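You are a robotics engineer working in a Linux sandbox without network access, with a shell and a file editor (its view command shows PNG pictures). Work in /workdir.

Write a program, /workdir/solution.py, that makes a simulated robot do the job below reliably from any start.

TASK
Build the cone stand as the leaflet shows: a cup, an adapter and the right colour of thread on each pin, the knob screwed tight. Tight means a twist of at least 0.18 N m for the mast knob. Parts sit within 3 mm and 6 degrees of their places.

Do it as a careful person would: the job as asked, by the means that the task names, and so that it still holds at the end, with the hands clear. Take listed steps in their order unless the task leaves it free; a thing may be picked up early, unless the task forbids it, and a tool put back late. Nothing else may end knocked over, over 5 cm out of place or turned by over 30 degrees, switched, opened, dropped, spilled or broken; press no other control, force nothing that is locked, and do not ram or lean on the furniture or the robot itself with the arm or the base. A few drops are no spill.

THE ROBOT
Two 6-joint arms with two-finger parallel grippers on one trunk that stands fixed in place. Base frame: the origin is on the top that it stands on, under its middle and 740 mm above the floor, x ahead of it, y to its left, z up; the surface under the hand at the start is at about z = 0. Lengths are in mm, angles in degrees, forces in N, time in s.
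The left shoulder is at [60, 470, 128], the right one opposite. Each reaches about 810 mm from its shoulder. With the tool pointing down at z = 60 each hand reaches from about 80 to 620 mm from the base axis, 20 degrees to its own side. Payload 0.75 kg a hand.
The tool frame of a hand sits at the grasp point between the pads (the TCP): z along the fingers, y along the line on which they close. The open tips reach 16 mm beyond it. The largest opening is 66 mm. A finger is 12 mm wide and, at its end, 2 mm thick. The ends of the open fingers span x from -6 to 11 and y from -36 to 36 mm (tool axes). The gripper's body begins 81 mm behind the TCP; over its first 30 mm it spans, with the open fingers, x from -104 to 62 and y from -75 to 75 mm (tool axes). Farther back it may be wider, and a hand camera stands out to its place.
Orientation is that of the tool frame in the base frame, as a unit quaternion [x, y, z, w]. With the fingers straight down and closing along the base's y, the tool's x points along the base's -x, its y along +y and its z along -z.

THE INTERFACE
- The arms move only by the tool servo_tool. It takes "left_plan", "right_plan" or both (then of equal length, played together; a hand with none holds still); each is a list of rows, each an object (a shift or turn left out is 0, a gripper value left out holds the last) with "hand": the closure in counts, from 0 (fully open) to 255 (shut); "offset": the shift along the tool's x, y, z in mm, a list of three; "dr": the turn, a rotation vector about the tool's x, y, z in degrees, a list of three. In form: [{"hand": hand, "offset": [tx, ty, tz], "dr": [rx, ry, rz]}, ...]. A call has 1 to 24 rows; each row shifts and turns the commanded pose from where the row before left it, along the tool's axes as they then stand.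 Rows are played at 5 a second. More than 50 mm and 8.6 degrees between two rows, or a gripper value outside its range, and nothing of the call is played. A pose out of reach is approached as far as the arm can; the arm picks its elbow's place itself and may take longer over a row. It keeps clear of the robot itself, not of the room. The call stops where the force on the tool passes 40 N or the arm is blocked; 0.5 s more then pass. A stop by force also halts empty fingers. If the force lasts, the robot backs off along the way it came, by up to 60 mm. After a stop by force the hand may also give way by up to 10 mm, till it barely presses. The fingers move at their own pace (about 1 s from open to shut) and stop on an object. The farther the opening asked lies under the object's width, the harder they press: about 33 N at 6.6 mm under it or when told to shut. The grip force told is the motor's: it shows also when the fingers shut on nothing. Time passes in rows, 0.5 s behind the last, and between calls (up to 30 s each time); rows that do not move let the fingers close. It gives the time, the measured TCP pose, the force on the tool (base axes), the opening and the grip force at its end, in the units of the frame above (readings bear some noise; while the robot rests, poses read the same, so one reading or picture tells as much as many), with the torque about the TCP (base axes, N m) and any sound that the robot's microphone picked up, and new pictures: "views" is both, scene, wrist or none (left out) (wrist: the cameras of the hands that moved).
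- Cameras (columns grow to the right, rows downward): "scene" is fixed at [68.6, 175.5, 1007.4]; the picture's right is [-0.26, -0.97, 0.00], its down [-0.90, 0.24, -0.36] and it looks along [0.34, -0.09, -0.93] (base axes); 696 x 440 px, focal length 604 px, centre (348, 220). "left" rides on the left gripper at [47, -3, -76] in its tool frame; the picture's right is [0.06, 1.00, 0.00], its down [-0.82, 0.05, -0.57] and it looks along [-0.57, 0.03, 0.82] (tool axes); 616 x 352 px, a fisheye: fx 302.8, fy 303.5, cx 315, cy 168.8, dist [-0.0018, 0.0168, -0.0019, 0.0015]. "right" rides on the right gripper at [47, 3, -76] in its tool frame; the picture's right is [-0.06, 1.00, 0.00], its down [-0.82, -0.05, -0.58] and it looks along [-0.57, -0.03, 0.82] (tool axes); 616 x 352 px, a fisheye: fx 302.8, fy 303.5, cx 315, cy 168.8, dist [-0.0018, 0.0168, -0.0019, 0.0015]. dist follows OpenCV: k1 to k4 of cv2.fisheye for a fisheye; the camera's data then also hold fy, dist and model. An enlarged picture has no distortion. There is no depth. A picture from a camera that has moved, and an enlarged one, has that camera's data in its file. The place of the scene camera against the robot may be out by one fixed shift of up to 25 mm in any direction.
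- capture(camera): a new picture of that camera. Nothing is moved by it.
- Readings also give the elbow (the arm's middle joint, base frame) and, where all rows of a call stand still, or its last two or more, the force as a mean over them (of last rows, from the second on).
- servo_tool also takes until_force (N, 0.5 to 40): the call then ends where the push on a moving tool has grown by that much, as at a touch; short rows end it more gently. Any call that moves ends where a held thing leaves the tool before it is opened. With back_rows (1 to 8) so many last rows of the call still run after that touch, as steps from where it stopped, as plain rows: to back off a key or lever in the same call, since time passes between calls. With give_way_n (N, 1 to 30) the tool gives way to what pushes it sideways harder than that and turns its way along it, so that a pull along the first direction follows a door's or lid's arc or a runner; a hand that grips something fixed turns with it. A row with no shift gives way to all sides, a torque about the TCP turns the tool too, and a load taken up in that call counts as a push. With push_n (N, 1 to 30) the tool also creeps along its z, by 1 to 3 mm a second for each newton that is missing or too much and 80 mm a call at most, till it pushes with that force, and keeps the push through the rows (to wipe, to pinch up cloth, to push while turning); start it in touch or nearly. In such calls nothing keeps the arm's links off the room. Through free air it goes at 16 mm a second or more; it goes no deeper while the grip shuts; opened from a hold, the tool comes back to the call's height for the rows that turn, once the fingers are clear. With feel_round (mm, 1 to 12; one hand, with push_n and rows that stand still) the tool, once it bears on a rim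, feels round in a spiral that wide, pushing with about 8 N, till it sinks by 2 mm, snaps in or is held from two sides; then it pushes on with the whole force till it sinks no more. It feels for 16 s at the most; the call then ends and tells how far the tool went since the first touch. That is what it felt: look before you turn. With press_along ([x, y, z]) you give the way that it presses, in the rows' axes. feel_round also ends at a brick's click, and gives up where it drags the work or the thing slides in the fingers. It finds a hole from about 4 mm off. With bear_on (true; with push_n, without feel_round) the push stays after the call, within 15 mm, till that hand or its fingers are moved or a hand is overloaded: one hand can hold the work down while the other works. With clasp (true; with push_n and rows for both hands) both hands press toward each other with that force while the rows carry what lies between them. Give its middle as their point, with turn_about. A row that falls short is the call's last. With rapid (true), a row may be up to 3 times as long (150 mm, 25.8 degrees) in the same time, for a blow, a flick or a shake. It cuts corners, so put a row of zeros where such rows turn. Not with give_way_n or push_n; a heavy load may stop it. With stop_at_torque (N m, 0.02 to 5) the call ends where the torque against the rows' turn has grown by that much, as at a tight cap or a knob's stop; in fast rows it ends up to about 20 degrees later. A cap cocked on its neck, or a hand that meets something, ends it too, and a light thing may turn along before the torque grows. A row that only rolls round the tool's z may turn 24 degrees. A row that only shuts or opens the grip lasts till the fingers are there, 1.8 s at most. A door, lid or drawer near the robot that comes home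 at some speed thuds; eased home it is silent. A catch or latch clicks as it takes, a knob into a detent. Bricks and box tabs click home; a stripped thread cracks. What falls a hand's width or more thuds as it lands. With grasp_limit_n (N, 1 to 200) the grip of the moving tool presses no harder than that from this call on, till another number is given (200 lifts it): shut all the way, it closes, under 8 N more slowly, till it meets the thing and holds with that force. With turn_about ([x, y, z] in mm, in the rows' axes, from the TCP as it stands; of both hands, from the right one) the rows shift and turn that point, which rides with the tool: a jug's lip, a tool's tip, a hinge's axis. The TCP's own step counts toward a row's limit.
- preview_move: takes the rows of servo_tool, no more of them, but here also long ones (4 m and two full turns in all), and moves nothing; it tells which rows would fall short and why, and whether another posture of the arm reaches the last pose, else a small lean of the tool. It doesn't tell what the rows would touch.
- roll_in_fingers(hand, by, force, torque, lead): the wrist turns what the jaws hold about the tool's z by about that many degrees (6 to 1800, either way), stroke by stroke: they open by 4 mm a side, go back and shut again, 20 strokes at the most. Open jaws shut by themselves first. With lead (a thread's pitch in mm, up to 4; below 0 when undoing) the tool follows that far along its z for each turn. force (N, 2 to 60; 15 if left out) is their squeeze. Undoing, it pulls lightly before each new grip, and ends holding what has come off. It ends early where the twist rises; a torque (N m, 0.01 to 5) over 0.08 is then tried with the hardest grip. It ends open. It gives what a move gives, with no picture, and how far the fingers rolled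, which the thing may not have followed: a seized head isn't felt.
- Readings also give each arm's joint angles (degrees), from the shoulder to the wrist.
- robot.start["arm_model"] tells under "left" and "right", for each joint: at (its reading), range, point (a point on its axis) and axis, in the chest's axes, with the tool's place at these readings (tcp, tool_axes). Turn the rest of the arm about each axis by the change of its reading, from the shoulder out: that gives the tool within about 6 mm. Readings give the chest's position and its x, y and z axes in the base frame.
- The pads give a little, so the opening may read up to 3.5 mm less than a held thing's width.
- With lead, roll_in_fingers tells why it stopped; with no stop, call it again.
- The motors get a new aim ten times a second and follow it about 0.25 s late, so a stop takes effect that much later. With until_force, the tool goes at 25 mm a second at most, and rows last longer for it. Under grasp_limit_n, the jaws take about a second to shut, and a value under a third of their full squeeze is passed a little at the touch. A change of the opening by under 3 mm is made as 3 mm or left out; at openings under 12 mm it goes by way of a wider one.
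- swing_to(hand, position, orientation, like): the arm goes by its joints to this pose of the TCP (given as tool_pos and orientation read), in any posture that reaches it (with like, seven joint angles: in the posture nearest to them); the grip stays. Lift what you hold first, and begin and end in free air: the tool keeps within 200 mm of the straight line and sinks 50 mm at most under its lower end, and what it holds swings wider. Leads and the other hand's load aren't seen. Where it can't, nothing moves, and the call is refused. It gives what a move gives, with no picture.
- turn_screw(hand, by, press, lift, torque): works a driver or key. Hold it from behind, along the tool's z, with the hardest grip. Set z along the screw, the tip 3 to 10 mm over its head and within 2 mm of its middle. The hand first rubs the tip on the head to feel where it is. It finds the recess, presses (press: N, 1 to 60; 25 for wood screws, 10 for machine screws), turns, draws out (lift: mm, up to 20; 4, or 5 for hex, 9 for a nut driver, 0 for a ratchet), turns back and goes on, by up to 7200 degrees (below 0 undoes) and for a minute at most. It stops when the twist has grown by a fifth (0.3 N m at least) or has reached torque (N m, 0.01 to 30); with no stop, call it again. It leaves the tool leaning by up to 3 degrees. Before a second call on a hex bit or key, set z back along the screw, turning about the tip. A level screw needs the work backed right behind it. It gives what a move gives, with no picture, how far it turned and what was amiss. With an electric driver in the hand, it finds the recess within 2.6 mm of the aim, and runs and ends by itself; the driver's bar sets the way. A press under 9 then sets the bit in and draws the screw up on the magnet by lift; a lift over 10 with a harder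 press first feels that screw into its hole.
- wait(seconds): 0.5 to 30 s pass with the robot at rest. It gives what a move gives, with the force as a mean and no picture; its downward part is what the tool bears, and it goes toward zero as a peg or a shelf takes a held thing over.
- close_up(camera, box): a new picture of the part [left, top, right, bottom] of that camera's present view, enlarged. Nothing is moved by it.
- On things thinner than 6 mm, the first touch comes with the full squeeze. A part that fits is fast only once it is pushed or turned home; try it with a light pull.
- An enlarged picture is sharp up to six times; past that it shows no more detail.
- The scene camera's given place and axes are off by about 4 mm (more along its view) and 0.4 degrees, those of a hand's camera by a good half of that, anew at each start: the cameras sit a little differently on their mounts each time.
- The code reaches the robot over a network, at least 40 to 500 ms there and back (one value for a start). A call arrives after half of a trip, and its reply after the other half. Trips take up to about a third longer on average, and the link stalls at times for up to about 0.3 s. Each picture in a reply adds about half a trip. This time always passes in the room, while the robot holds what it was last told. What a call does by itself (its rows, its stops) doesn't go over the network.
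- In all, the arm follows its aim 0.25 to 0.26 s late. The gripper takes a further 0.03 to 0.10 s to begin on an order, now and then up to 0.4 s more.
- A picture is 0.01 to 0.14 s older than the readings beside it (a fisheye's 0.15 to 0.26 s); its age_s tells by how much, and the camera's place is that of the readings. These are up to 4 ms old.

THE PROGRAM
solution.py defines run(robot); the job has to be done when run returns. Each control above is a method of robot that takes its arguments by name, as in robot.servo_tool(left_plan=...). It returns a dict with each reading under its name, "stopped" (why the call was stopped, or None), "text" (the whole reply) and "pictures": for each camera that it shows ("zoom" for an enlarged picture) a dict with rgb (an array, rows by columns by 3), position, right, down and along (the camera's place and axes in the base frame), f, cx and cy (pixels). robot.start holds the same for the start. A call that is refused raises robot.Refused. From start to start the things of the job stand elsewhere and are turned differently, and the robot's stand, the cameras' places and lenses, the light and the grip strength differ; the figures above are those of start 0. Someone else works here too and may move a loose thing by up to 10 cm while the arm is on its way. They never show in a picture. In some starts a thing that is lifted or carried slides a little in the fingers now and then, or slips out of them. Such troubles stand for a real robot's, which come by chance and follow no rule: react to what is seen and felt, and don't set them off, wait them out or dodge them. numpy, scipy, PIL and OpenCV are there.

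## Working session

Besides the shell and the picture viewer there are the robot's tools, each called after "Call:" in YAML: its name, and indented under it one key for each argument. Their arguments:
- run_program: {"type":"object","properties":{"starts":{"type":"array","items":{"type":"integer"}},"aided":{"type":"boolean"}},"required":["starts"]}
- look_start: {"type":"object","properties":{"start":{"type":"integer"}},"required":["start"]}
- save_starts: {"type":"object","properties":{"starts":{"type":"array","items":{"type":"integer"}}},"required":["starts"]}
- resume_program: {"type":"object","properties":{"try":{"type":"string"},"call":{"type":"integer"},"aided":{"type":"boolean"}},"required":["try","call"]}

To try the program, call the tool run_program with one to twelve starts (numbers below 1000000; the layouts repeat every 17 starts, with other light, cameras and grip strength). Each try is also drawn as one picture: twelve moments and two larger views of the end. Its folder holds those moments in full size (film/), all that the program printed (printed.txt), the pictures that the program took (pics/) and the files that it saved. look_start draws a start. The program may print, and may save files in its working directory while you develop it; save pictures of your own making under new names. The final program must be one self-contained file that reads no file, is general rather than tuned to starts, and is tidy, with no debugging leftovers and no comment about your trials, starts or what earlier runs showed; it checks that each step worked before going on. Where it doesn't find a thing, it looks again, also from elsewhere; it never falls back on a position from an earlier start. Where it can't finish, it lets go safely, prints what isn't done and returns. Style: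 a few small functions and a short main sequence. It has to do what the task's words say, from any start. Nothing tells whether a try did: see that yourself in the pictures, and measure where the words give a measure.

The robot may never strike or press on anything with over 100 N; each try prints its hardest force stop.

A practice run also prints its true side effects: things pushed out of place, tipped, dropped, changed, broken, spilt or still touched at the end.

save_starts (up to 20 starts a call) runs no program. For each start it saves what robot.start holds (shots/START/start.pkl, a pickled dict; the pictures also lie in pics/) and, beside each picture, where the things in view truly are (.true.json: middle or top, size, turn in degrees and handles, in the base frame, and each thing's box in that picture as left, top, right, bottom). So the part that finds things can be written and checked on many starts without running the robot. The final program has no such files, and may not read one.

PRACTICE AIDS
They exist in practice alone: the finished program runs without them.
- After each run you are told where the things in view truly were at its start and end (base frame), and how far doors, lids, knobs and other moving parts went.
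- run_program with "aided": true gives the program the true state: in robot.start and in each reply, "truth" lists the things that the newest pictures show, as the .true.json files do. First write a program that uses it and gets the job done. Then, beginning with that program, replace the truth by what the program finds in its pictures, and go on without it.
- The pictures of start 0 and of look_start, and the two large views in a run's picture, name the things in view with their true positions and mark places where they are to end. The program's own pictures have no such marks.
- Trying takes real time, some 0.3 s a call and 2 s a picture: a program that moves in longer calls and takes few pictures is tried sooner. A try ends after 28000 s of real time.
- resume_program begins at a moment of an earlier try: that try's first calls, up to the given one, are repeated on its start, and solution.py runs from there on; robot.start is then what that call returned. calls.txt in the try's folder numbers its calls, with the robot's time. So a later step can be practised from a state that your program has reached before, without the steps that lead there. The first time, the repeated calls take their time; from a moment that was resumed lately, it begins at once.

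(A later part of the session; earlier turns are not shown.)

```bash
cd /workdir; cat src/c_shapes.py src/d_parts.py src/e_vision.py
```

```text
# ---------------------------------------------------------------- shapes

def block(xs, ys, zs):
    return np.array(list(itertools.product(xs, ys, zs)), float)


def lathe(*profile, x=0.0, sides=36):
    """The corners of a round piece, from pairs of radius and height."""
    angles = np.arange(sides) * 2 * np.pi / sides
    ring = np.c_[np.cos(angles), np.sin(angles)] * 2 / (1 + np.cos(np.pi / sides))
    return np.vstack([np.c_[ring * radius + (x, 0), np.full(sides, height)] for radius, height in profile])


def disc(radius, height, **options):
    return lathe((radius, height - 0.02), (radius, height), **options)


def patch(xs, ys, height):
    return block(xs, ys, (height - 0.02, height))


def edges(corners, tint, spacing, above=-1.0):
    """Rows along the edges of a convex piece: point, direction, both faces' normals and the tint it stands out in."""
    hull, rows = ConvexHull(corners), []
    for face, neighbours in enumerate(hull.neighbors):
        for k, other in enumerate(neighbours):
            first, second = hull.equations[[face, other], :3]
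            a, b = corners[np.delete(hull.simplices[face], k)]
            if other > face and first @ second < 0.9999 and norm(b - a) > 0.3 and min(a[2], b[2]) > above:
                count = int(np.ceil(norm(b - a) / spacing))
                rows += [[a + (b - a) * (i + 0.5) / count, unit(b - a), first, second, tint] for i in range(count)]
    return np.array(rows)


def skin(corners, spacing):
    """The corners of a convex piece, and points spread over its faces."""
    points = [corners]
    for triangle in corners[ConvexHull(corners).simplices]:
        n = int(np.ceil(norm(triangle - np.roll(triangle, 1, 0), axis=1).max() / spacing))
        points.append(np.array([(i, j, n - i - j) for i in range(n + 1) for j in range(n + 1 - i)]) @ triangle / n)
    points = np.vstack(points)
    return points[np.unique(np.round(points / spacing), axis=0, return_index=True)[1]]


class Shape:
    """Convex solids, which block the way and the sight, and outlines, which show in pictures."""

    def __init__(self, solids, outlines=()):
        self.planes = [np.unique(ConvexHull(corners).equations.round(5), axis=0) for corners in solids]
        self.skin = np.vstack([skin(corners, max(7, np.ptp(corners, axis=0).max() / 30)) for corners in solids])
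        self.bounds = self.skin.min(0), self.skin.max(0)
        self.middle, self.radius = np.mean(self.bounds, 0), norm(np.ptp(self.skin, axis=0)) / 2
        self.edges = np.vstack([edges(*outline) for outline in outlines]) if outlines else None


class Thing:
    """A shape at a place."""

    def __init__(self, shape, place):
        self.shape, self.pose = shape, place

    @property
    def middle(self):
        return apply(self.pose, self.shape.middle)

    def distance(self, points, most=25.0):
        """About how far the nearest of the points is from the thing."""
        local = apply(inv(self.pose), points)
        low, high = self.shape.bounds
        local = local[((local > low - most) & (local < high + most)).all(1)]
        return min((local @ planes[:, :3].T + planes[:, 3]).max(1).min(initial=most) for planes in self.shape.planes)

    def hides(self, points, eye, margin):
        """Which of the points the thing, grown by the margin, hides from the eye."""
        points, eye = apply(inv(self.pose), points), apply(inv(self.pose), eye)
        near = norm(np.cross(unit(points - eye), self.shape.middle - eye), axis=1) < self.shape.radius + 3
        hidden = np.zeros(len(points), bool)
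        for planes in self.shape.planes if near.any() else ():
            height = points[near] @ planes[:, :3].T + planes[:, 3] - margin
            sinking = (points[near] - eye) @ planes[:, :3].T + 1e-9
            enters = np.where(sinking > 0, height / sinking, 0).max(1, initial=0)
            leaves = np.where(sinking < 0, height / sinking, 1).min(1, initial=1)
            hidden[near] |= enters < leaves
        return hidden


@functools.cache
def fingers(width):
    """The fingers in the tool frame, at a whole number of millimetres of opening."""
    finger = np.vstack([block((-6, 6), (0, 2), [16]), block((-28, 28), (1.5, 25), (-48, -58)), block((-24, 24), (2, 27), [-82])])
    return Shape([(finger + Y * width / 2) * (1, side, 1) for side in (-1, 1)])


PALM = Shape([block((-26, 26), (-77, 77), (-81, -113)), block((30, 64), (-14, 14), (-79, -113)),
              np.vstack([block([-106], (-28, 28), (-83, -118)), block([-25], (-28, 28), (-102, -152))]),
              block((-42, 42), (-44, 44), (-113, -230))])

# ---------------------------------------------------------------- the kit

# Tints: mixes of red, green and blue in which a piece is brighter than what lies round it. ANY is brighter or darker.
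LIGHT, ANY, YELLOW, TEAL, ORANGE = np.array([[.33, .34, .33], [0, 0, 0], [.7, .3, -1], [-1, .6, .4], [.8, -.6, -.2]])
PINS = (-114, -52, 52, 114)  # pins 1 to 4 along the base's x; its numbered strip lies toward -y
MAT_TOP, PLATE_TOP, SOCKET_TOP, PIN_TOP, CUP_FLOOR, SHOULDER, STUD_TOP, BAR_TOP = 8, 13, 43, 68, 3, 170, 188, 9
UPRIGHT, ON_ITS_SIDE = np.eye(4), turn(Y, 90)


class Kind(Shape):
    """A part of the kit, with how it shows from above, how it can rest and how it is held."""
    width, play, hues, twins = 0, 0.7, None, range(0, 360, 15)  # twins: the turns about its own z that leave it the same

    def __init__(self, name, solids, outlines, tint, footprint, rests=(UPRIGHT,), yaws=(0,), **holding):
        super().__init__(solids, outlines)
        self.name, self.tint, self.footprint, self.lying = name, np.array(tint), footprint, rests[-1]
        self.rests = [turn(Z, yaw) @ rest for rest in rests for yaw in (yaws if rest is not UPRIGHT or not self.round else [0])]
        self.__dict__.update(holding)

    @property
    def round(self):
        return self.footprint[0] == self.footprint[1]

    def resting(self, turned, place):
        """Its pose when it is turned like this and rests on the point."""
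        middle = apply(turned, self.middle)
        return shift(place - np.r_[middle[:2], apply(turned, self.skin)[:, 2].min()]) @ turned

    def grasp(self, hold, tilt, short):
        """The tool's pose on it, with the point that is held lying depth + short beyond the TCP."""
        return shift(hold) @ hand_down(0, tilt) @ shift(-Z * (self.depth + short))

    def tumbles(self, yaw):
        """Turns that cover all the ways in which it can lie after a fall; a long thing points about toward yaw."""
        if self.round:
            return [turn(Z, k * 137.5) @ turn(Y, np.degrees(np.arccos(z))) for k, z in enumerate(np.linspace(1, -1, 36))]
        return [turn(Z, yaw) @ turn(Y, pitch) @ turn(X, roll) @ rest
                for rest in self.rests for pitch in range(-48, 49, 12) for roll in (-30, 0, 30)]


def base_kind():
    ball = lathe(*[(np.cos(a), np.sin(a)) for a in np.radians(np.arange(-80, 81, 20))], sides=12) * 4.4
    plate = (block((-145.6, 145.6), (-35.6, 35.6), (4.4, 8.6))[:, None] + ball).reshape(-1, 3)
    solids = [block((-147.5, 147.5), (-37.5, 37.5), (0, 12.6)), block((-12.5, 12.5), (-12.5, 12.5), (12, 42.6))]
    outlines = [(plate, -LIGHT, 7, 6), (patch((-140.1, 140.1), (-38, -28.9), PLATE_TOP), (.7, .3, 0), 4.5),
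                (patch((-6.45, 6.45), (-6.45, 6.45), 42.7), -LIGHT, 2)]
    pins = [lathe((3, 12), (3, PIN_TOP), x=x, sides=8) for x in PINS]
    return Kind('base', solids + pins, outlines, -LIGHT, (300, 80), yaws=(0, 180))


def mat_kind():
    border = patch((-312, 312), (-152.1, 152.1), 7.8)
    return Kind('mat', [block((-318, 318), (-158, 158), (0, MAT_TOP))], [(border, -YELLOW, 10)], (-.7, 0, 1), (630, 310))


def cup_kind():
    outlines = [(disc(25.5, 11.2, sides=48), LIGHT, 9), (disc(23.2, 11.2, sides=24), -LIGHT, 9), (disc(25.4, 0.1, sides=36), ANY, 9),
                (disc(3.4, 3.2, sides=16), -LIGHT, 9)]
    wall = [apply(turn(Z, yaw), block((23, 25), (-7, 7), (0, 11))) for yaw in range(0, 360, 36)]
    return Kind('cup', wall + [lathe((25, 0), (25, CUP_FLOOR), sides=12)], outlines, LIGHT, (51, 51), lying=ON_ITS_SIDE,
                holds=[6 * Z], depth=12, width=51, force=10, tilts=(0, 10, 18))


def adapter_kind():
    body = lathe((10.95, 0.3), (10.95, 12), (7.8, 35.7))
    return Kind('adapter', [body], [(body, ORANGE, 2.5), (disc(3.4, 36.2, sides=16), (-.8, -.2, 0), 9)], ORANGE, (22, 22),
                (UPRIGHT, turn(Y, 97)), range(0, 360, 45), holds=[10 * Z], depth=9, width=22, force=15, tilts=(0, 10, 20), hues=(12, 35))


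def cone_kind(colour, tint, hues):
    thread = lathe((20, 7), (16.05, 59.3), (10.5, 63))
    solids = [thread, lathe((20.5, 0), (20.5, 4)), lathe((9.5, 60), (9.5, 67.4), sides=12)]
    return Kind(colour + ' cone', solids, [(thread, tint, 3.5), (disc(7.2, 67.6, sides=16), -LIGHT, 9)], tint, (40, 40),
                (UPRIGHT, turn(Y, 95)), range(0, 360, 45), holds=[40 * Z], depth=10, width=35, force=15, tilts=(0, 10, 20, 30), hues=hues)


def mast_kind():
    shaft = np.vstack([block((-x, x), (-y, y), (0.1, 169.75)) for x, y in ((6, 5.45), (5.45, 6))])
    pieces = [shaft, block((-3.75, 3.75), (-3.75, 3.75), (169.75, 176.75)),
              lathe((2.9, 176.75), (2.9, 186.4), (2.05, STUD_TOP), sides=16)]
    outlines = [(piece, ANY, spacing) for piece, spacing in zip(pieces, (3.5, 1.5, 1.5))]
    return Kind('mast', pieces, outlines, (-.5, 0, 1.5), (176, 12), (ON_ITS_SIDE,), (0, 180),
                holds=[52 * Z, 75 * Z, 98 * Z], depth=8, width=12, force=30, play=0.3, tilts=(60,), twins=range(0, 360, 90))


def bar_kind():
    plank = np.vstack([block((-124.5, 124.5), (-10.9, 10.9), (0, 8.8)), block((-129, 129), (-7.5, 7.5), (0, 8.8))])
    outlines = [(plank, TEAL, 6), (patch((-4.55, 4.55), (-4.55, 4.55), 8.8), -LIGHT, 1.5)]
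    return Kind('bar', [plank], outlines + [(disc(4.5, BAR_TOP, x=x, sides=16), -TEAL, 9) for x in PINS], TEAL, (258, 22),
                holds=[(x, 0, 4.5) for x in (0, 30, -30)], depth=8, width=22, force=30, play=0.35, tilts=(0, 10, 20),
                twins=(0, 180), hues=(155, 203))


def knob_kind():
    pieces = [lathe((13.05, 5), (13.05, 15), (12.2, 16), sides=48), lathe((7.8, 0), (7.8, 5), sides=24)]
    return Kind('knob', pieces, [(piece, -LIGHT, 2.5) for piece in pieces], -LIGHT, (26, 26),
                (UPRIGHT, ON_ITS_SIDE), range(0, 360, 45), holds=[10 * Z], depth=10, width=26, force=20, play=0.3, tilts=(0,))


BASE, MAT, CUP, ADAPTER, MAST, BAR, KNOB = (
    make() for make in (base_kind, mat_kind, cup_kind, adapter_kind, mast_kind, bar_kind, knob_kind))
CONES = [cone_kind('red', (.9, -.9, 0), (-30, 15)), cone_kind('yellow', (.3, .6, -.9), (35, 70)),
         cone_kind('green', (-.7, 1, -.3), (75, 155)), cone_kind('blue', (-.7, -.2, .9), (203, 260))]
# What to keep clear of: the leaflet and the bins, in the mat's frame, and the camera's post, in the base frame.
FURNITURE = Shape([np.vstack([block((-213, 213), (170, 330), [0]), block((-213, 213), (262, 285), [290])]),
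                   block((-520, -334), (-210, 165), (0, 75))])
# The wooden rests under the mast and the bar, in their frames.
RESTS = {MAST: Shape([block((6, 16), (-20, 20), (z - 6, z + 6)) for z in (24, 159)]),
         BAR: Shape([block((x - 6, x + 6), (-20, 20), (-10, 0)) for x in (-72, 72)])}
SOCKET = Shape([block((-12.5, 12.5), (-12.5, 12.5), (12, 42.6))], [(patch((-6.45, 6.45), (-6.45, 6.45), 42.7), -LIGHT, 1.5)])
POST = Shape([lathe((60, 0), (45, 60), sides=8), lathe((35, 0), (35, 700), sides=8)])

# ---------------------------------------------------------------- seeing

class View:
    """An undistorted picture from a hand's camera, taking in so many millimetres round a point."""

    def __init__(self, arm, point, radius):
        fisheye = arm.robot.start['pictures'][arm.side]
        rows, columns = fisheye['rgb'].shape[:2]
        ray = apply(inv(arm.tool() @ arm.mount), point)
        wanted = unit(ray[:2]) * fisheye['f'] * np.arctan2(norm(ray[:2]), ray[2]) + (fisheye['cx'], fisheye['cy'])
        spot = np.clip(wanted, (150, 41), (columns - 150, rows - 41))
        half = np.clip(fisheye['f'] * np.arctan2(radius, norm(ray)) + abs(wanted - spot).max(), 55, 235)
        spot[0] = np.clip(spot[0], half + 1, columns - half - 1)
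        box = np.r_[spot - (half, 40), spot + (half, 40)].astype(int).tolist()
        self.read(arm, arm.robot.close_up(camera=arm.side, box=box)['pictures']['zoom'])
        self.n = getattr(DEV.get('rec'), 'n', 0)

    def read(self, arm, picture):
        self.arm, self.rgb, self.f, self.centre = arm, picture['rgb'], picture['f'], np.array([picture['cx'], picture['cy']])
        self.fix = np.eye(4)  # corrects the camera's pose, where a thing in the picture tells it better
        self.q, self.hand = arm.chain.inverse(camera_pose(picture) @ inv(arm.nominal_mount)), fingers(round(arm.width))

    @property
    def tool(self):
        return self.fix @ self.arm.tool(self.q)

    @property
    def camera(self):
        return self.tool @ self.arm.mount

    def pixels(self, rays):
        return rays[..., :2] / np.maximum(rays[..., 2:], 1e-3) * self.f + self.centre

    def shows(self, points, things=()):
        """Which points lie in the picture, in front of the fingers and the things."""
        camera = self.camera
        pixels = self.pixels(apply(inv(camera), points))
        shown = ((pixels > 3) & (pixels < np.array(self.rgb.shape[1::-1]) - 4)).all(1)
        for thing, margin in [(Thing(self.hand, self.tool), 1)] + [(thing, -0.3) for thing in things]:
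            shown[shown] = ~thing.hides(points[shown], camera[:3, 3], margin)
        return shown

    def colours(self, pixels):
        return cv2.remap(self.rgb, pixels.astype(np.float32), None, cv2.INTER_LINEAR, borderMode=cv2.BORDER_REPLICATE).astype(float)


class Trace:
    """The edges in a view that lie within reach (pixels) of a thing's outline."""

    def __init__(self, view, thing, things, reach):
        self.view, self.thing = view, thing
        frame, rows = self.frame(), thing.shape.edges
        facing = np.einsum('ni,nki->nk', inv(frame)[:3, 3] - rows[:, 0], rows[:, 2:4]) > 0
        rows = rows[facing[:, 0] != facing[:, 1]]
        rows = rows[view.shows(apply(thing.pose, rows[:, 0]), {thing, *things})]
        self.expected, self.points, self.normals, self.levels = len(rows), rows[:0, 0], np.zeros((0, 2)), np.zeros(0)
        if not len(rows):
            return
        rays = apply(frame, rows[:, 0])
        across = np.cross(rows[:, 1] @ frame[:3, :3].T, rays)
        across *= np.sign((across * ((rows[:, 2] + rows[:, 3]) @ frame[:3, :3].T)).sum(1))[:, None]
        pixels, normals = view.pixels(rays), unit(across[:, :2])
        steps = np.arange(-reach - 2, reach + 2.1, 0.5)
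        line = pixels[:, None] + steps[:, None] * normals[:, None]
        profile = np.mean([view.colours(line + normals[:, None, ::-1] * (side, -side)) for side in (-2, -1, 0, 1, 2)], 0)
        fall = (profile[:, :-6] + profile[:, 1:-5] + profile[:, 2:-4] - profile[:, 4:-2] - profile[:, 5:-1] - profile[:, 6:]) / 3
        fall = np.where(rows[:, 4].any(1)[:, None], (fall * rows[:, None, 4]).sum(-1), norm(fall, axis=2) / 3 ** 0.5)
        before, peak, after, steps = fall[:, :-2], fall[:, 1:-1], fall[:, 2:], steps[4:-4]
        merit = np.where((peak >= before) & (peak > after), peak, 0) * np.exp(-(steps / reach) ** 2)
        best = np.arange(len(rows)), merit.argmax(1)
        offsets = steps[best[1]] + 0.25 * (before - after)[best] / np.minimum((before - 2 * peak + after)[best], -1e-6)
        found = (merit[best] > 0) & (peak[best] > 4.5)
        self.points, self.normals = rows[found, 0], normals[found]
        self.levels = ((pixels * normals).sum(1) + offsets)[found]

    def frame(self):
        return inv(self.view.camera) @ self.thing.pose

    def misses(self):
        """How far each edge found lies off the outline, in pixels."""
        return (self.view.pixels(apply(self.frame(), self.points)) * self.normals).sum(1) - self.levels


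def solve(sights, things, assign, spread, reaches, state=None):
    """Fits the unknowns that assign() sets, spread about zero, to the edges of (view, thing) pairs; gives the last traces."""
    state = np.zeros(len(spread)) if state is None else state
    for reach in reaches:
        assign(state)
        traces = [Trace(view, thing, things, reach) for view, thing in sights]
        misses, slopes = np.concatenate([trace.misses() for trace in traces]), []
        for step in np.eye(len(state)) * 0.01:
            assign(state + step)
            slopes.append((np.concatenate([trace.misses() for trace in traces]) - misses) / 0.01)
        slopes, step = np.transpose(slopes), np.zeros(len(state))
        for width in np.geomspace(reach, reach / 4, 5):
            weights = 1 / (reach ** 2 / 4) / (1 + ((misses + slopes @ step) / width) ** 2) ** 2
            step = -np.linalg.solve((slopes.T * weights) @ slopes + np.diag(spread ** -2.0),
                                    (slopes.T * weights) @ misses + state / spread ** 2)
        state += step
    assign(state)
    return traces


def agreement(traces):
    """The share of the outline in sight that has an edge right on it."""
    hits = sum((abs(trace.misses()) < 0.8 + trace.view.f * 0.25 / norm(trace.frame()[:3, 3])).sum() for trace in traces)
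    return hits / (sum(trace.expected for trace in traces) + 8)


def locate(thing, views, things, spread, pivot=None, tries=10):
    """Moves the thing to where the views show it best; spread holds the doubt about its shifts and turns at the pivot."""
    pivot, start, spread = shift(thing.middle) if pivot is None else pivot, thing.pose, np.array(spread, float)
    offsets, fits = np.random.default_rng(0).normal(size=(tries, 6)) * spread, []

    def assign(state):
        thing.pose = pivot @ nudged(np.eye(4), state) @ inv(pivot) @ start
    for attempt, offset in enumerate(offsets):
        state, reaches = offset * (attempt > 1), (6, 4, 3, 3) if attempt == 1 else (20, 12, 7, 4, 3)
        score = agreement(solve([(view, thing) for view in views], things, assign, spread, reaches, state))
        fits.append((score - 0.01 * norm(state / spread), score, thing.pose))
        if attempt > 0 and max(fit[1] for fit in fits) > 0.8:
            break
    _, score, thing.pose = max(fits, key=lambda fit: fit[0])
    if tries > 1: note_fit(thing, start, views, things, spread, pivot, score, len(fits))
    return score


def coloured(thing, views, things):
    """Whether the views show the colour of the thing's kind inside its outline."""
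    kind, colours = thing.shape, []
    points = apply(thing.pose, kind.middle + 0.6 * (kind.skin - kind.middle))
    for view in views:
        shown = view.shows(points, [other for other in things if other is not thing])
        colours += list(view.colours(view.pixels(apply(inv(view.camera), points))[None])[0, shown])
    hue, saturation, _ = colorsys.rgb_to_hsv(*np.median(colours or [[255, 0, 255]], 0))
    return saturation < 0.3 if kind.hues is None else saturation > 0.1 and kind.hues[0] < (360 * hue + 60) % 360 - 60 < kind.hues[1]


def chart(views, things, tint, height):
    """A grid of places over the table, the tint that the views show there at a height, and where they show it."""
    grid = np.dstack(np.meshgrid(np.arange(80, 700, 3.0), np.arange(-420, 580, 3.0), [height]))
    total, weight = 0, 0
    for view in views:
        rays = apply(inv(view.camera), grid)
        share = view.shows(grid.reshape(-1, 3), things).reshape(grid.shape[:2]) * (300 / norm(rays, axis=2)) ** 4
        total, weight = total + share * (view.colours(view.pixels(rays)) @ tint), weight + share
    seen, tones = weight > 0, total / (weight + 1e-9)
    return grid[..., :2], np.where(seen, tones, np.median(tones[seen])), seen


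def blobs(kind, views, things, height):
    """The contrasts, places and yaws of patches with the kind's tint and footprint, the likeliest first."""
    grid, tones, seen = chart(views, things, kind.tint, height)
    half, border = np.array(kind.footprint) / 2, np.clip(min(kind.footprint) / 2, 7, 20)
    yaws, scores = [0] if kind.round else range(0, 180, 3), []
    span = np.arange(-(n := int(norm(half + border) / 3)), n + 1) * 3
    for yaw in yaws:
        local = np.dstack(np.meshgrid(span, span)) @ turn(Z, yaw)[:2, :2]
        beyond = norm(local, axis=2) - half[0] if kind.round else (abs(local) - half).max(2)
        inside, ring = beyond < 0, (beyond >= 0) & (beyond < border)
        ways = ((0, 1), (0, -1), (1, 0), (-1, 0))[:4 if kind.round else 2]
        sides = [ring & (unit(local) @ way > 0.7 * kind.round) for way in ways]
        scores.append(np.min([cv2.filter2D(tones, -1, inside / inside.sum() - side / side.sum()) for side in sides], 0))
    best, turns = np.max(scores, 0) * seen, np.argmax(scores, 0)
    while best.max() > 4:
        spot = np.unravel_index(best.argmax(), best.shape)
        yield best[spot], grid[spot], yaws[turns[spot]]
        best[norm(grid - grid[spot], axis=2) < max(30, min(kind.footprint) * 0.8)] = 0
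```

```bash
cd /workdir; cat src/f_cell.py
```

```text
# ---------------------------------------------------------------- the table

ARM_DOUBT = np.r_[25, 10, 4, .5, .5, 1, [2.5] * 6, [2.5] * 3, [.3] * 3]
# Looks for each arm's calibration: the point from the base's middle, the hand's yaw and tilt, the camera's distance.
TOURS = dict(left=[(0, 170, -10, -15, 320), (0, 0, 0, -10, 300), (0, 80, -130, -10, 240), (0, 50, 20, 20, 260), (-40, 50, 135, -5, 260),
                   (-80, -90, -120, -5, 290), (0, -60, -90, 0, 210), (50, 190, 60, 0, 270)],
             right=[(0, -150, 20, 15, 280), (-90, -200, 110, 0, 300), (-70, -280, 160, -10, 280), (40, -260, 50, -5, 330),
                    (-40, -320, -40, 0, 300), (140, -300, 40, 10, 300)])
BACK_OFF, TOUCH = shift(-60 * Z), 1000


class Table:
    """What is known of the things on the table, and the arms' ways among them."""

    def __init__(self, robot):
        reply = dict(robot.start)
        self.left, self.right = Arm(robot, 'left', reply), Arm(robot, 'right', reply)
        self.fixtures, self.loose, self.fitted = [Thing(POST, np.eye(4))], [], []
        self.base = self.mat = None
        self.working, self.astray = self.right, []  # the arm that is over the table, and things that are not where they were

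    @property
    def things(self):
        return self.fixtures + self.loose + self.fitted

    def other(self, arm):
        return self.left if arm is self.right else self.right

    def floor(self, place):
        """The point of the base's plate, the mat or the table under a place."""
        over = lambda thing, z: thing.distance(np.r_[place[:2], z][None]) < 0
        return np.r_[place[:2], MAT_TOP if self.mat is None else MAT_TOP * over(self.mat, 4) + PLATE_TOP * over(self.base, 14)]

    def room(self, place, ignore=None, most=60):
        """How far the nearest thing is from the space just over a place."""
        column = self.floor(place) + np.outer((5, 15, 30), Z)
        others = [thing for thing in self.things if thing not in (ignore, self.mat, self.base)]
        return min(thing.distance(column, most) for thing in others)

    def clearance(self, thing, ignore=None):
        """How far the thing is from the table and from all other things."""
        points = apply(thing.pose, thing.shape.skin)
        return min(points[:, 2].min(), *(other.distance(points) for other in self.things if other is not ignore))

    def crowding(self, tools, width, load=None, ignore=None, room=8, beside=()):
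        """Grows as the hand and its load come near to things at these poses; from TOUCH on they touch."""
        small = fingers(round(width)).skin if load is None else np.vstack([fingers(round(width)).skin, load])
        cost, things = 0, [thing for thing in (*self.things, *beside) if thing is not ignore]
        for points, spare, wanted in (small, 0, room), (PALM.skin, 4, 20):
            points = np.vstack([apply(tool, points) for tool in tools])
            gaps = np.array([points[:, 2].min()] + [thing.distance(points) for thing in things]) - spare
            cost += (10 * np.maximum(0, 1 - gaps / wanted) ** 2 + TOUCH * (gaps < 0.5)).sum()
        return cost

    def travel(self, arm, goal):
        """Swings an arm to the goal over whatever lies between, with the other arm out of the way."""
        if arm is not self.working:
            self.park(self.working)
            self.working = arm
        start, end = arm.q, arm.joints(goal)
        if end is None:
            raise Trouble('a pose is out of reach')
        load = apply(arm.held, arm.load.shape.skin) if arm.load else None
        best = np.inf, None
        for lift in (0, 4, 8, 13, 19, 26):
            raised = [q - np.radians([0, lift, 0, 0, 0, 0]) for q in (start, end)]
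            path = arm.route(start, *raised, end) if lift else arm.route(start, end)
            tools = [arm.tool(q) for q in path] + [arm.tool((q + after) / 2) for q, after in zip(path, path[1:])]
            cost = self.crowding(tools, arm.width, load, room=20, beside=self.other(arm).body()) + lift / 8
            if cost < best[0]:
                best = cost, path
            if best[0] < (lift + 4) / 8:
                break
        arm.follow(best[1])

    def park(self, arm):
        side = np.sign(arm.chain.points[1, 1])
        self.travel(arm, shift(240, 420 * side, 250) @ hand_down(-20 * side))

    def look(self, arm, point, yaw, tilt=0, distance=300, radius=None):
        """A view of the point, a wide one unless told otherwise, from as near to that stance as the arm can go."""
        for homeward, swing in itertools.product(range(0, 300, 25), (0, -15, 15)):
            goal = hand_down(yaw + swing, tilt)
            goal[:3, 3] = point - apply(goal, arm.mount[:3, 3] + distance * np.array([-0.4, 0, 0.917]))
            goal[:3, 3] += homeward * unit((arm.chain.points[1] - goal[:3, 3]) * (1, 1, 0))
            if arm.joints(goal) is not None and self.crowding([goal], 66, room=25, beside=self.other(arm).body()) < 3:
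                break
        self.travel(arm, goal)
        if arm.width < 60:
            arm.open(66)
        return View(arm, point, radius or distance)

    def rested(self, kind, views):
        """For each likely spot, the poses in which a thing of the kind could rest there."""
        height = dict(mat=MAT_TOP, base=20, mast=28, bar=26).get(kind.name, MAT_TOP + 2 + kind.middle[2] * 0.7)
        for _, place, yaw in blobs(kind, views, self.fixtures[:2], height):
            if self.room(place) > min(10, kind.width / 3):
                point = self.floor(place) + Z * dict(mat=-MAT_TOP, mast=10, bar=10).get(kind.name, 0)
                yield [kind.resting(turn(Z, yaw) @ rest, point + slid * turn(Z, yaw)[:3, 0])
                       for rest in kind.rests for slid in ((-10, 0, 10) if kind in RESTS else (0,))]

    def tumbled(self, kind, views):
        """The same for a thing that may have fallen on or against others."""
        spots = [(-merit, height, *place, yaw) for height in (15, 35, 55, 75, 95)
                 for merit, place, yaw in itertools.islice(blobs(kind, views, self.things, height), 3)]
        for _, height, x, y, yaw in sorted(spots):
            yield [shift(x, y, height) @ turned @ shift(-kind.middle) for turned in kind.tumbles(yaw)]

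    def detect(self, kind, views, spots, count=1, spread=(10, 10, 3, 5, 5, 10), needed=0.55):
        """Things of a kind that the views show at the spots, the clearest first."""
        found = []
        for places in itertools.islice(spots(kind, views), count + 4):
            guesses = [Thing(kind, place) for place in places]
            point = guesses[0].middle + 3 * Z
            near = [view for view in views if view.shows(point[None], self.fixtures[:2])[0]]
            near = sorted(near, key=lambda view: norm(view.camera[:3, 3] - point))[:4]
            if not near:
                continue
            score, best = max(((locate(guess, near, self.things, spread, tries=1), guess) for guess in guesses), key=lambda fit: fit[0])
            if kind.width and 0.3 < score < 0.65:
                score = locate(best, near, self.things, (6, 6, 5, 10, 10, 10))
            note('detect', kind=kind.name, place=point, score=score, middle=best.middle, z=best.pose[:3, 2], clear=self.clearance(best))
            if score > needed and (not kind.width or -4 < self.clearance(best) < 14 and coloured(best, near, self.things)):
                found.append((score, best))
            clear = []
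            for score, thing in sorted(found, key=lambda fit: -fit[0]):
                if all(norm(thing.middle - other.middle) > 15 for _, other in clear):
                    clear.append((score, thing))
            found = clear[:count]
            if len(found) == count and found[-1][0] > (0.65 if kind.round else 0.8):
                break
        return [thing for _, thing in found]

    def adjust(self, views, reaches):
        """Fits the errors of the views' arm to the base's and mat's edges; for the left arm, their places too."""
        arm, marks = views[0].arm, [mark for mark in (self.base, self.mat) if mark]
        starts, doubt = [mark.pose for mark in marks], 1 if arm is self.left else 1e-4

        def assign(state):
            arm.errors = state[:18]
            for mark, start, (x, y, yaw) in zip(marks, starts, state[18:].reshape(-1, 3)):
                mark.pose = nudged(start, np.array([x, y, 0, 0, 0, yaw]))
        spread = np.r_[ARM_DOUBT, np.tile([40, 40, 8], len(marks)) * doubt]
        return agreement(solve(list(itertools.product(views, marks)), self.things, assign, spread, reaches,
                               np.r_[arm.errors, np.zeros(3 * len(marks))]))

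    def sight_base(self, arm):
        """Looks for the base; gives a view of it and its pose in that view."""
        side = np.sign(arm.chain.points[1, 1])
        for x, y, yaw in (370, 110, 65), (370, 20, 75), (370, 200, 85), (300, 110, 45), (420, 110, 90):
            view = self.look(arm, np.array([x, y, MAT_TOP]), -yaw * side, 7 - 8 * side, 355 - 25 * side)
            known, self.fixtures = self.fixtures, self.fixtures[:1]
            bases = self.detect(BASE, [view], self.rested, spread=(30, 30, 20, 5, 5, 10), needed=0.72)
            self.fixtures = known
            for base in bases:
                return view, base.pose
        raise Trouble('the base is not to be seen')

    def follow_base(self):
        """Measures the base anew, and takes along what is fitted on it."""
        before, spread = self.base.pose, (5, 5, .01, .01, .01, 2)
        view = self.look(self.left, before[:3, 3], -65, 0, 350)
        if locate(self.base, [view], self.things, spread) < 0.6:
            self.base.pose = before
            view, seen = self.sight_base(self.left)
            self.base.pose = level(seen, MAT_TOP)
            locate(self.base, [view], self.things, spread)
        for thing in self.fitted:
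            thing.pose = self.base.pose @ inv(before) @ thing.pose

    def calibrate(self, arm):
        """Learns where the arm's tool truly is from a tour of looks at the base and the mat; gives the views."""
        arm.errors, foot = np.zeros(18), shift(arm.chain.points[1])
        view, seen = self.sight_base(arm)
        self.base, views = self.base or Thing(BASE, level(seen, MAT_TOP)), [view]
        arm.errors[:6] = gap(foot, self.base.pose @ inv(seen) @ foot)
        self.adjust(views, (8, 6, 4))
        for x, y, *stance in TOURS[arm.side]:
            views.append(self.look(arm, self.base.pose[:3, 3] + (x, y, 0), *stance))
            score = self.adjust(views, (24, 12, 6, 3))
            if self.mat is None and len(views) > 2:
                self.find_mat(views)
        note('calibrated', side=arm.side, score=score, errors=arm.errors, base=self.base.pose)
        if score < 0.55 or self.mat is None:
            raise Trouble(f'the {arm.side} arm could not be calibrated')
        return views

    def find_mat(self, views):
        for self.mat in self.detect(MAT, views, self.rested, spread=(30, 30, .01, .01, .01, 5)):
            self.mat.pose = shift(*self.mat.pose[:2, 3], 0) @ turn(Z, heading(self.mat.pose[:, 0]) % 180 - 180)
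            self.fixtures += [Thing(FURNITURE, self.mat.pose), self.mat, self.base]

    def survey(self):
        """Calibrates both arms and notes where the parts lie."""
        self.fixtures, self.base, self.mat = self.fixtures[:1], None, None
        views = self.calibrate(self.left) + self.calibrate(self.right)
        for kind, count in [(BAR, 1), (MAST, 1), (CUP, 4), *((cone, 1) for cone in CONES), (ADAPTER, 4), (KNOB, 1)] * 2:
            missing = count - sum(thing.shape is kind for thing in self.loose)
            self.loose += self.detect(kind, views, self.rested, missing) if missing else []
        self.fixtures += [Thing(RESTS[thing.shape], thing.pose) for thing in self.loose if thing.shape in RESTS]
        for th in self.loose: note('found', kind=th.shape.name, middle=th.middle, z=th.pose[:3, 2])

    def nearer_arm(self, point):
        return min(self.left, self.right, key=lambda arm: norm(arm.chain.points[1] - point) - 120 * (arm is self.left))

    def part(self, kind):
        return next((thing for thing in self.fitted if thing.shape is kind), None)

    def search(self, kind, point):
        """Looks from several sides round a point for one more thing of the kind, and tells whether there is one."""
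        arm, views = self.nearer_arm(point), []
        for yaw in -35, 45, -100, 110:
            views.append(self.look(arm, self.floor(point), heading(point - arm.chain.points[1]) + yaw))
            if len(views) > 1 and (found := self.detect(kind, views, self.rested, needed=0.7)):
                break
        else:
            found = self.detect(kind, views, self.tumbled, spread=(12, 12, 12, 20, 20, 20), needed=0.7) or self.detect(kind, views, self.either)
        for thing in found: note('refound', kind=kind.name, middle=thing.middle, z=thing.pose[:3, 2])
        self.loose[:0] = found
        return bool(found)

    def scour(self, kind):
        """Looks all over the table for one more thing of the kind."""
        for y, x in itertools.product((0, 180, 360, -180, -360), (-150, 0, 130)):
            point = self.floor(self.base.pose[:3, 3] + (x, y, 0))
            arm = self.nearer_arm(point)
            for thing in self.detect(kind, [self.look(arm, point, heading(point - arm.chain.points[1]))], self.rested, needed=0.45):
                if self.search(kind, thing.middle):
                    return

    def find(self, kind):
        """A loose thing of the kind."""
        if not any(thing.shape is kind for thing in self.loose):
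            self.scour(kind)
        for thing in self.loose:
            if thing.shape is kind:
                return thing
        raise Trouble(f'no {kind.name} is to be seen')

    def forget(self, thing):
        for things in self.loose, self.fitted:
            things[:] = [other for other in things if other is not thing]

    def free_places(self, thing, turns):
        """Poses for the thing, so turned, at up to three flat, free spots that both arms reach well."""
        spots = [self.floor(place) for place in itertools.product(range(170, 340, 20), range(-160, 170, 20))]
        ring = lathe((28, 0), sides=8)
        spots = [spot for spot in spots if all(self.floor(spot + step)[2] == spot[2] <= MAT_TOP for step in ring)]
        spots.sort(key=lambda spot: max(norm(arm.chain.points[1] - spot) for arm in (self.left, self.right)) - 5 * self.room(spot, thing))
        chosen, places = [], []
        for spot in spots:
            if len(chosen) < 3 and all(norm(spot - other) > 45 for other in chosen):
                poses = [thing.shape.resting(turned, spot) for turned in turns]
                poses = [place for place in poses if self.clearance(Thing(thing.shape, shift(10 * Z) @ place), thing) > 9]
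                chosen, places = chosen + [spot] * bool(poses), places + poses
        return places
```

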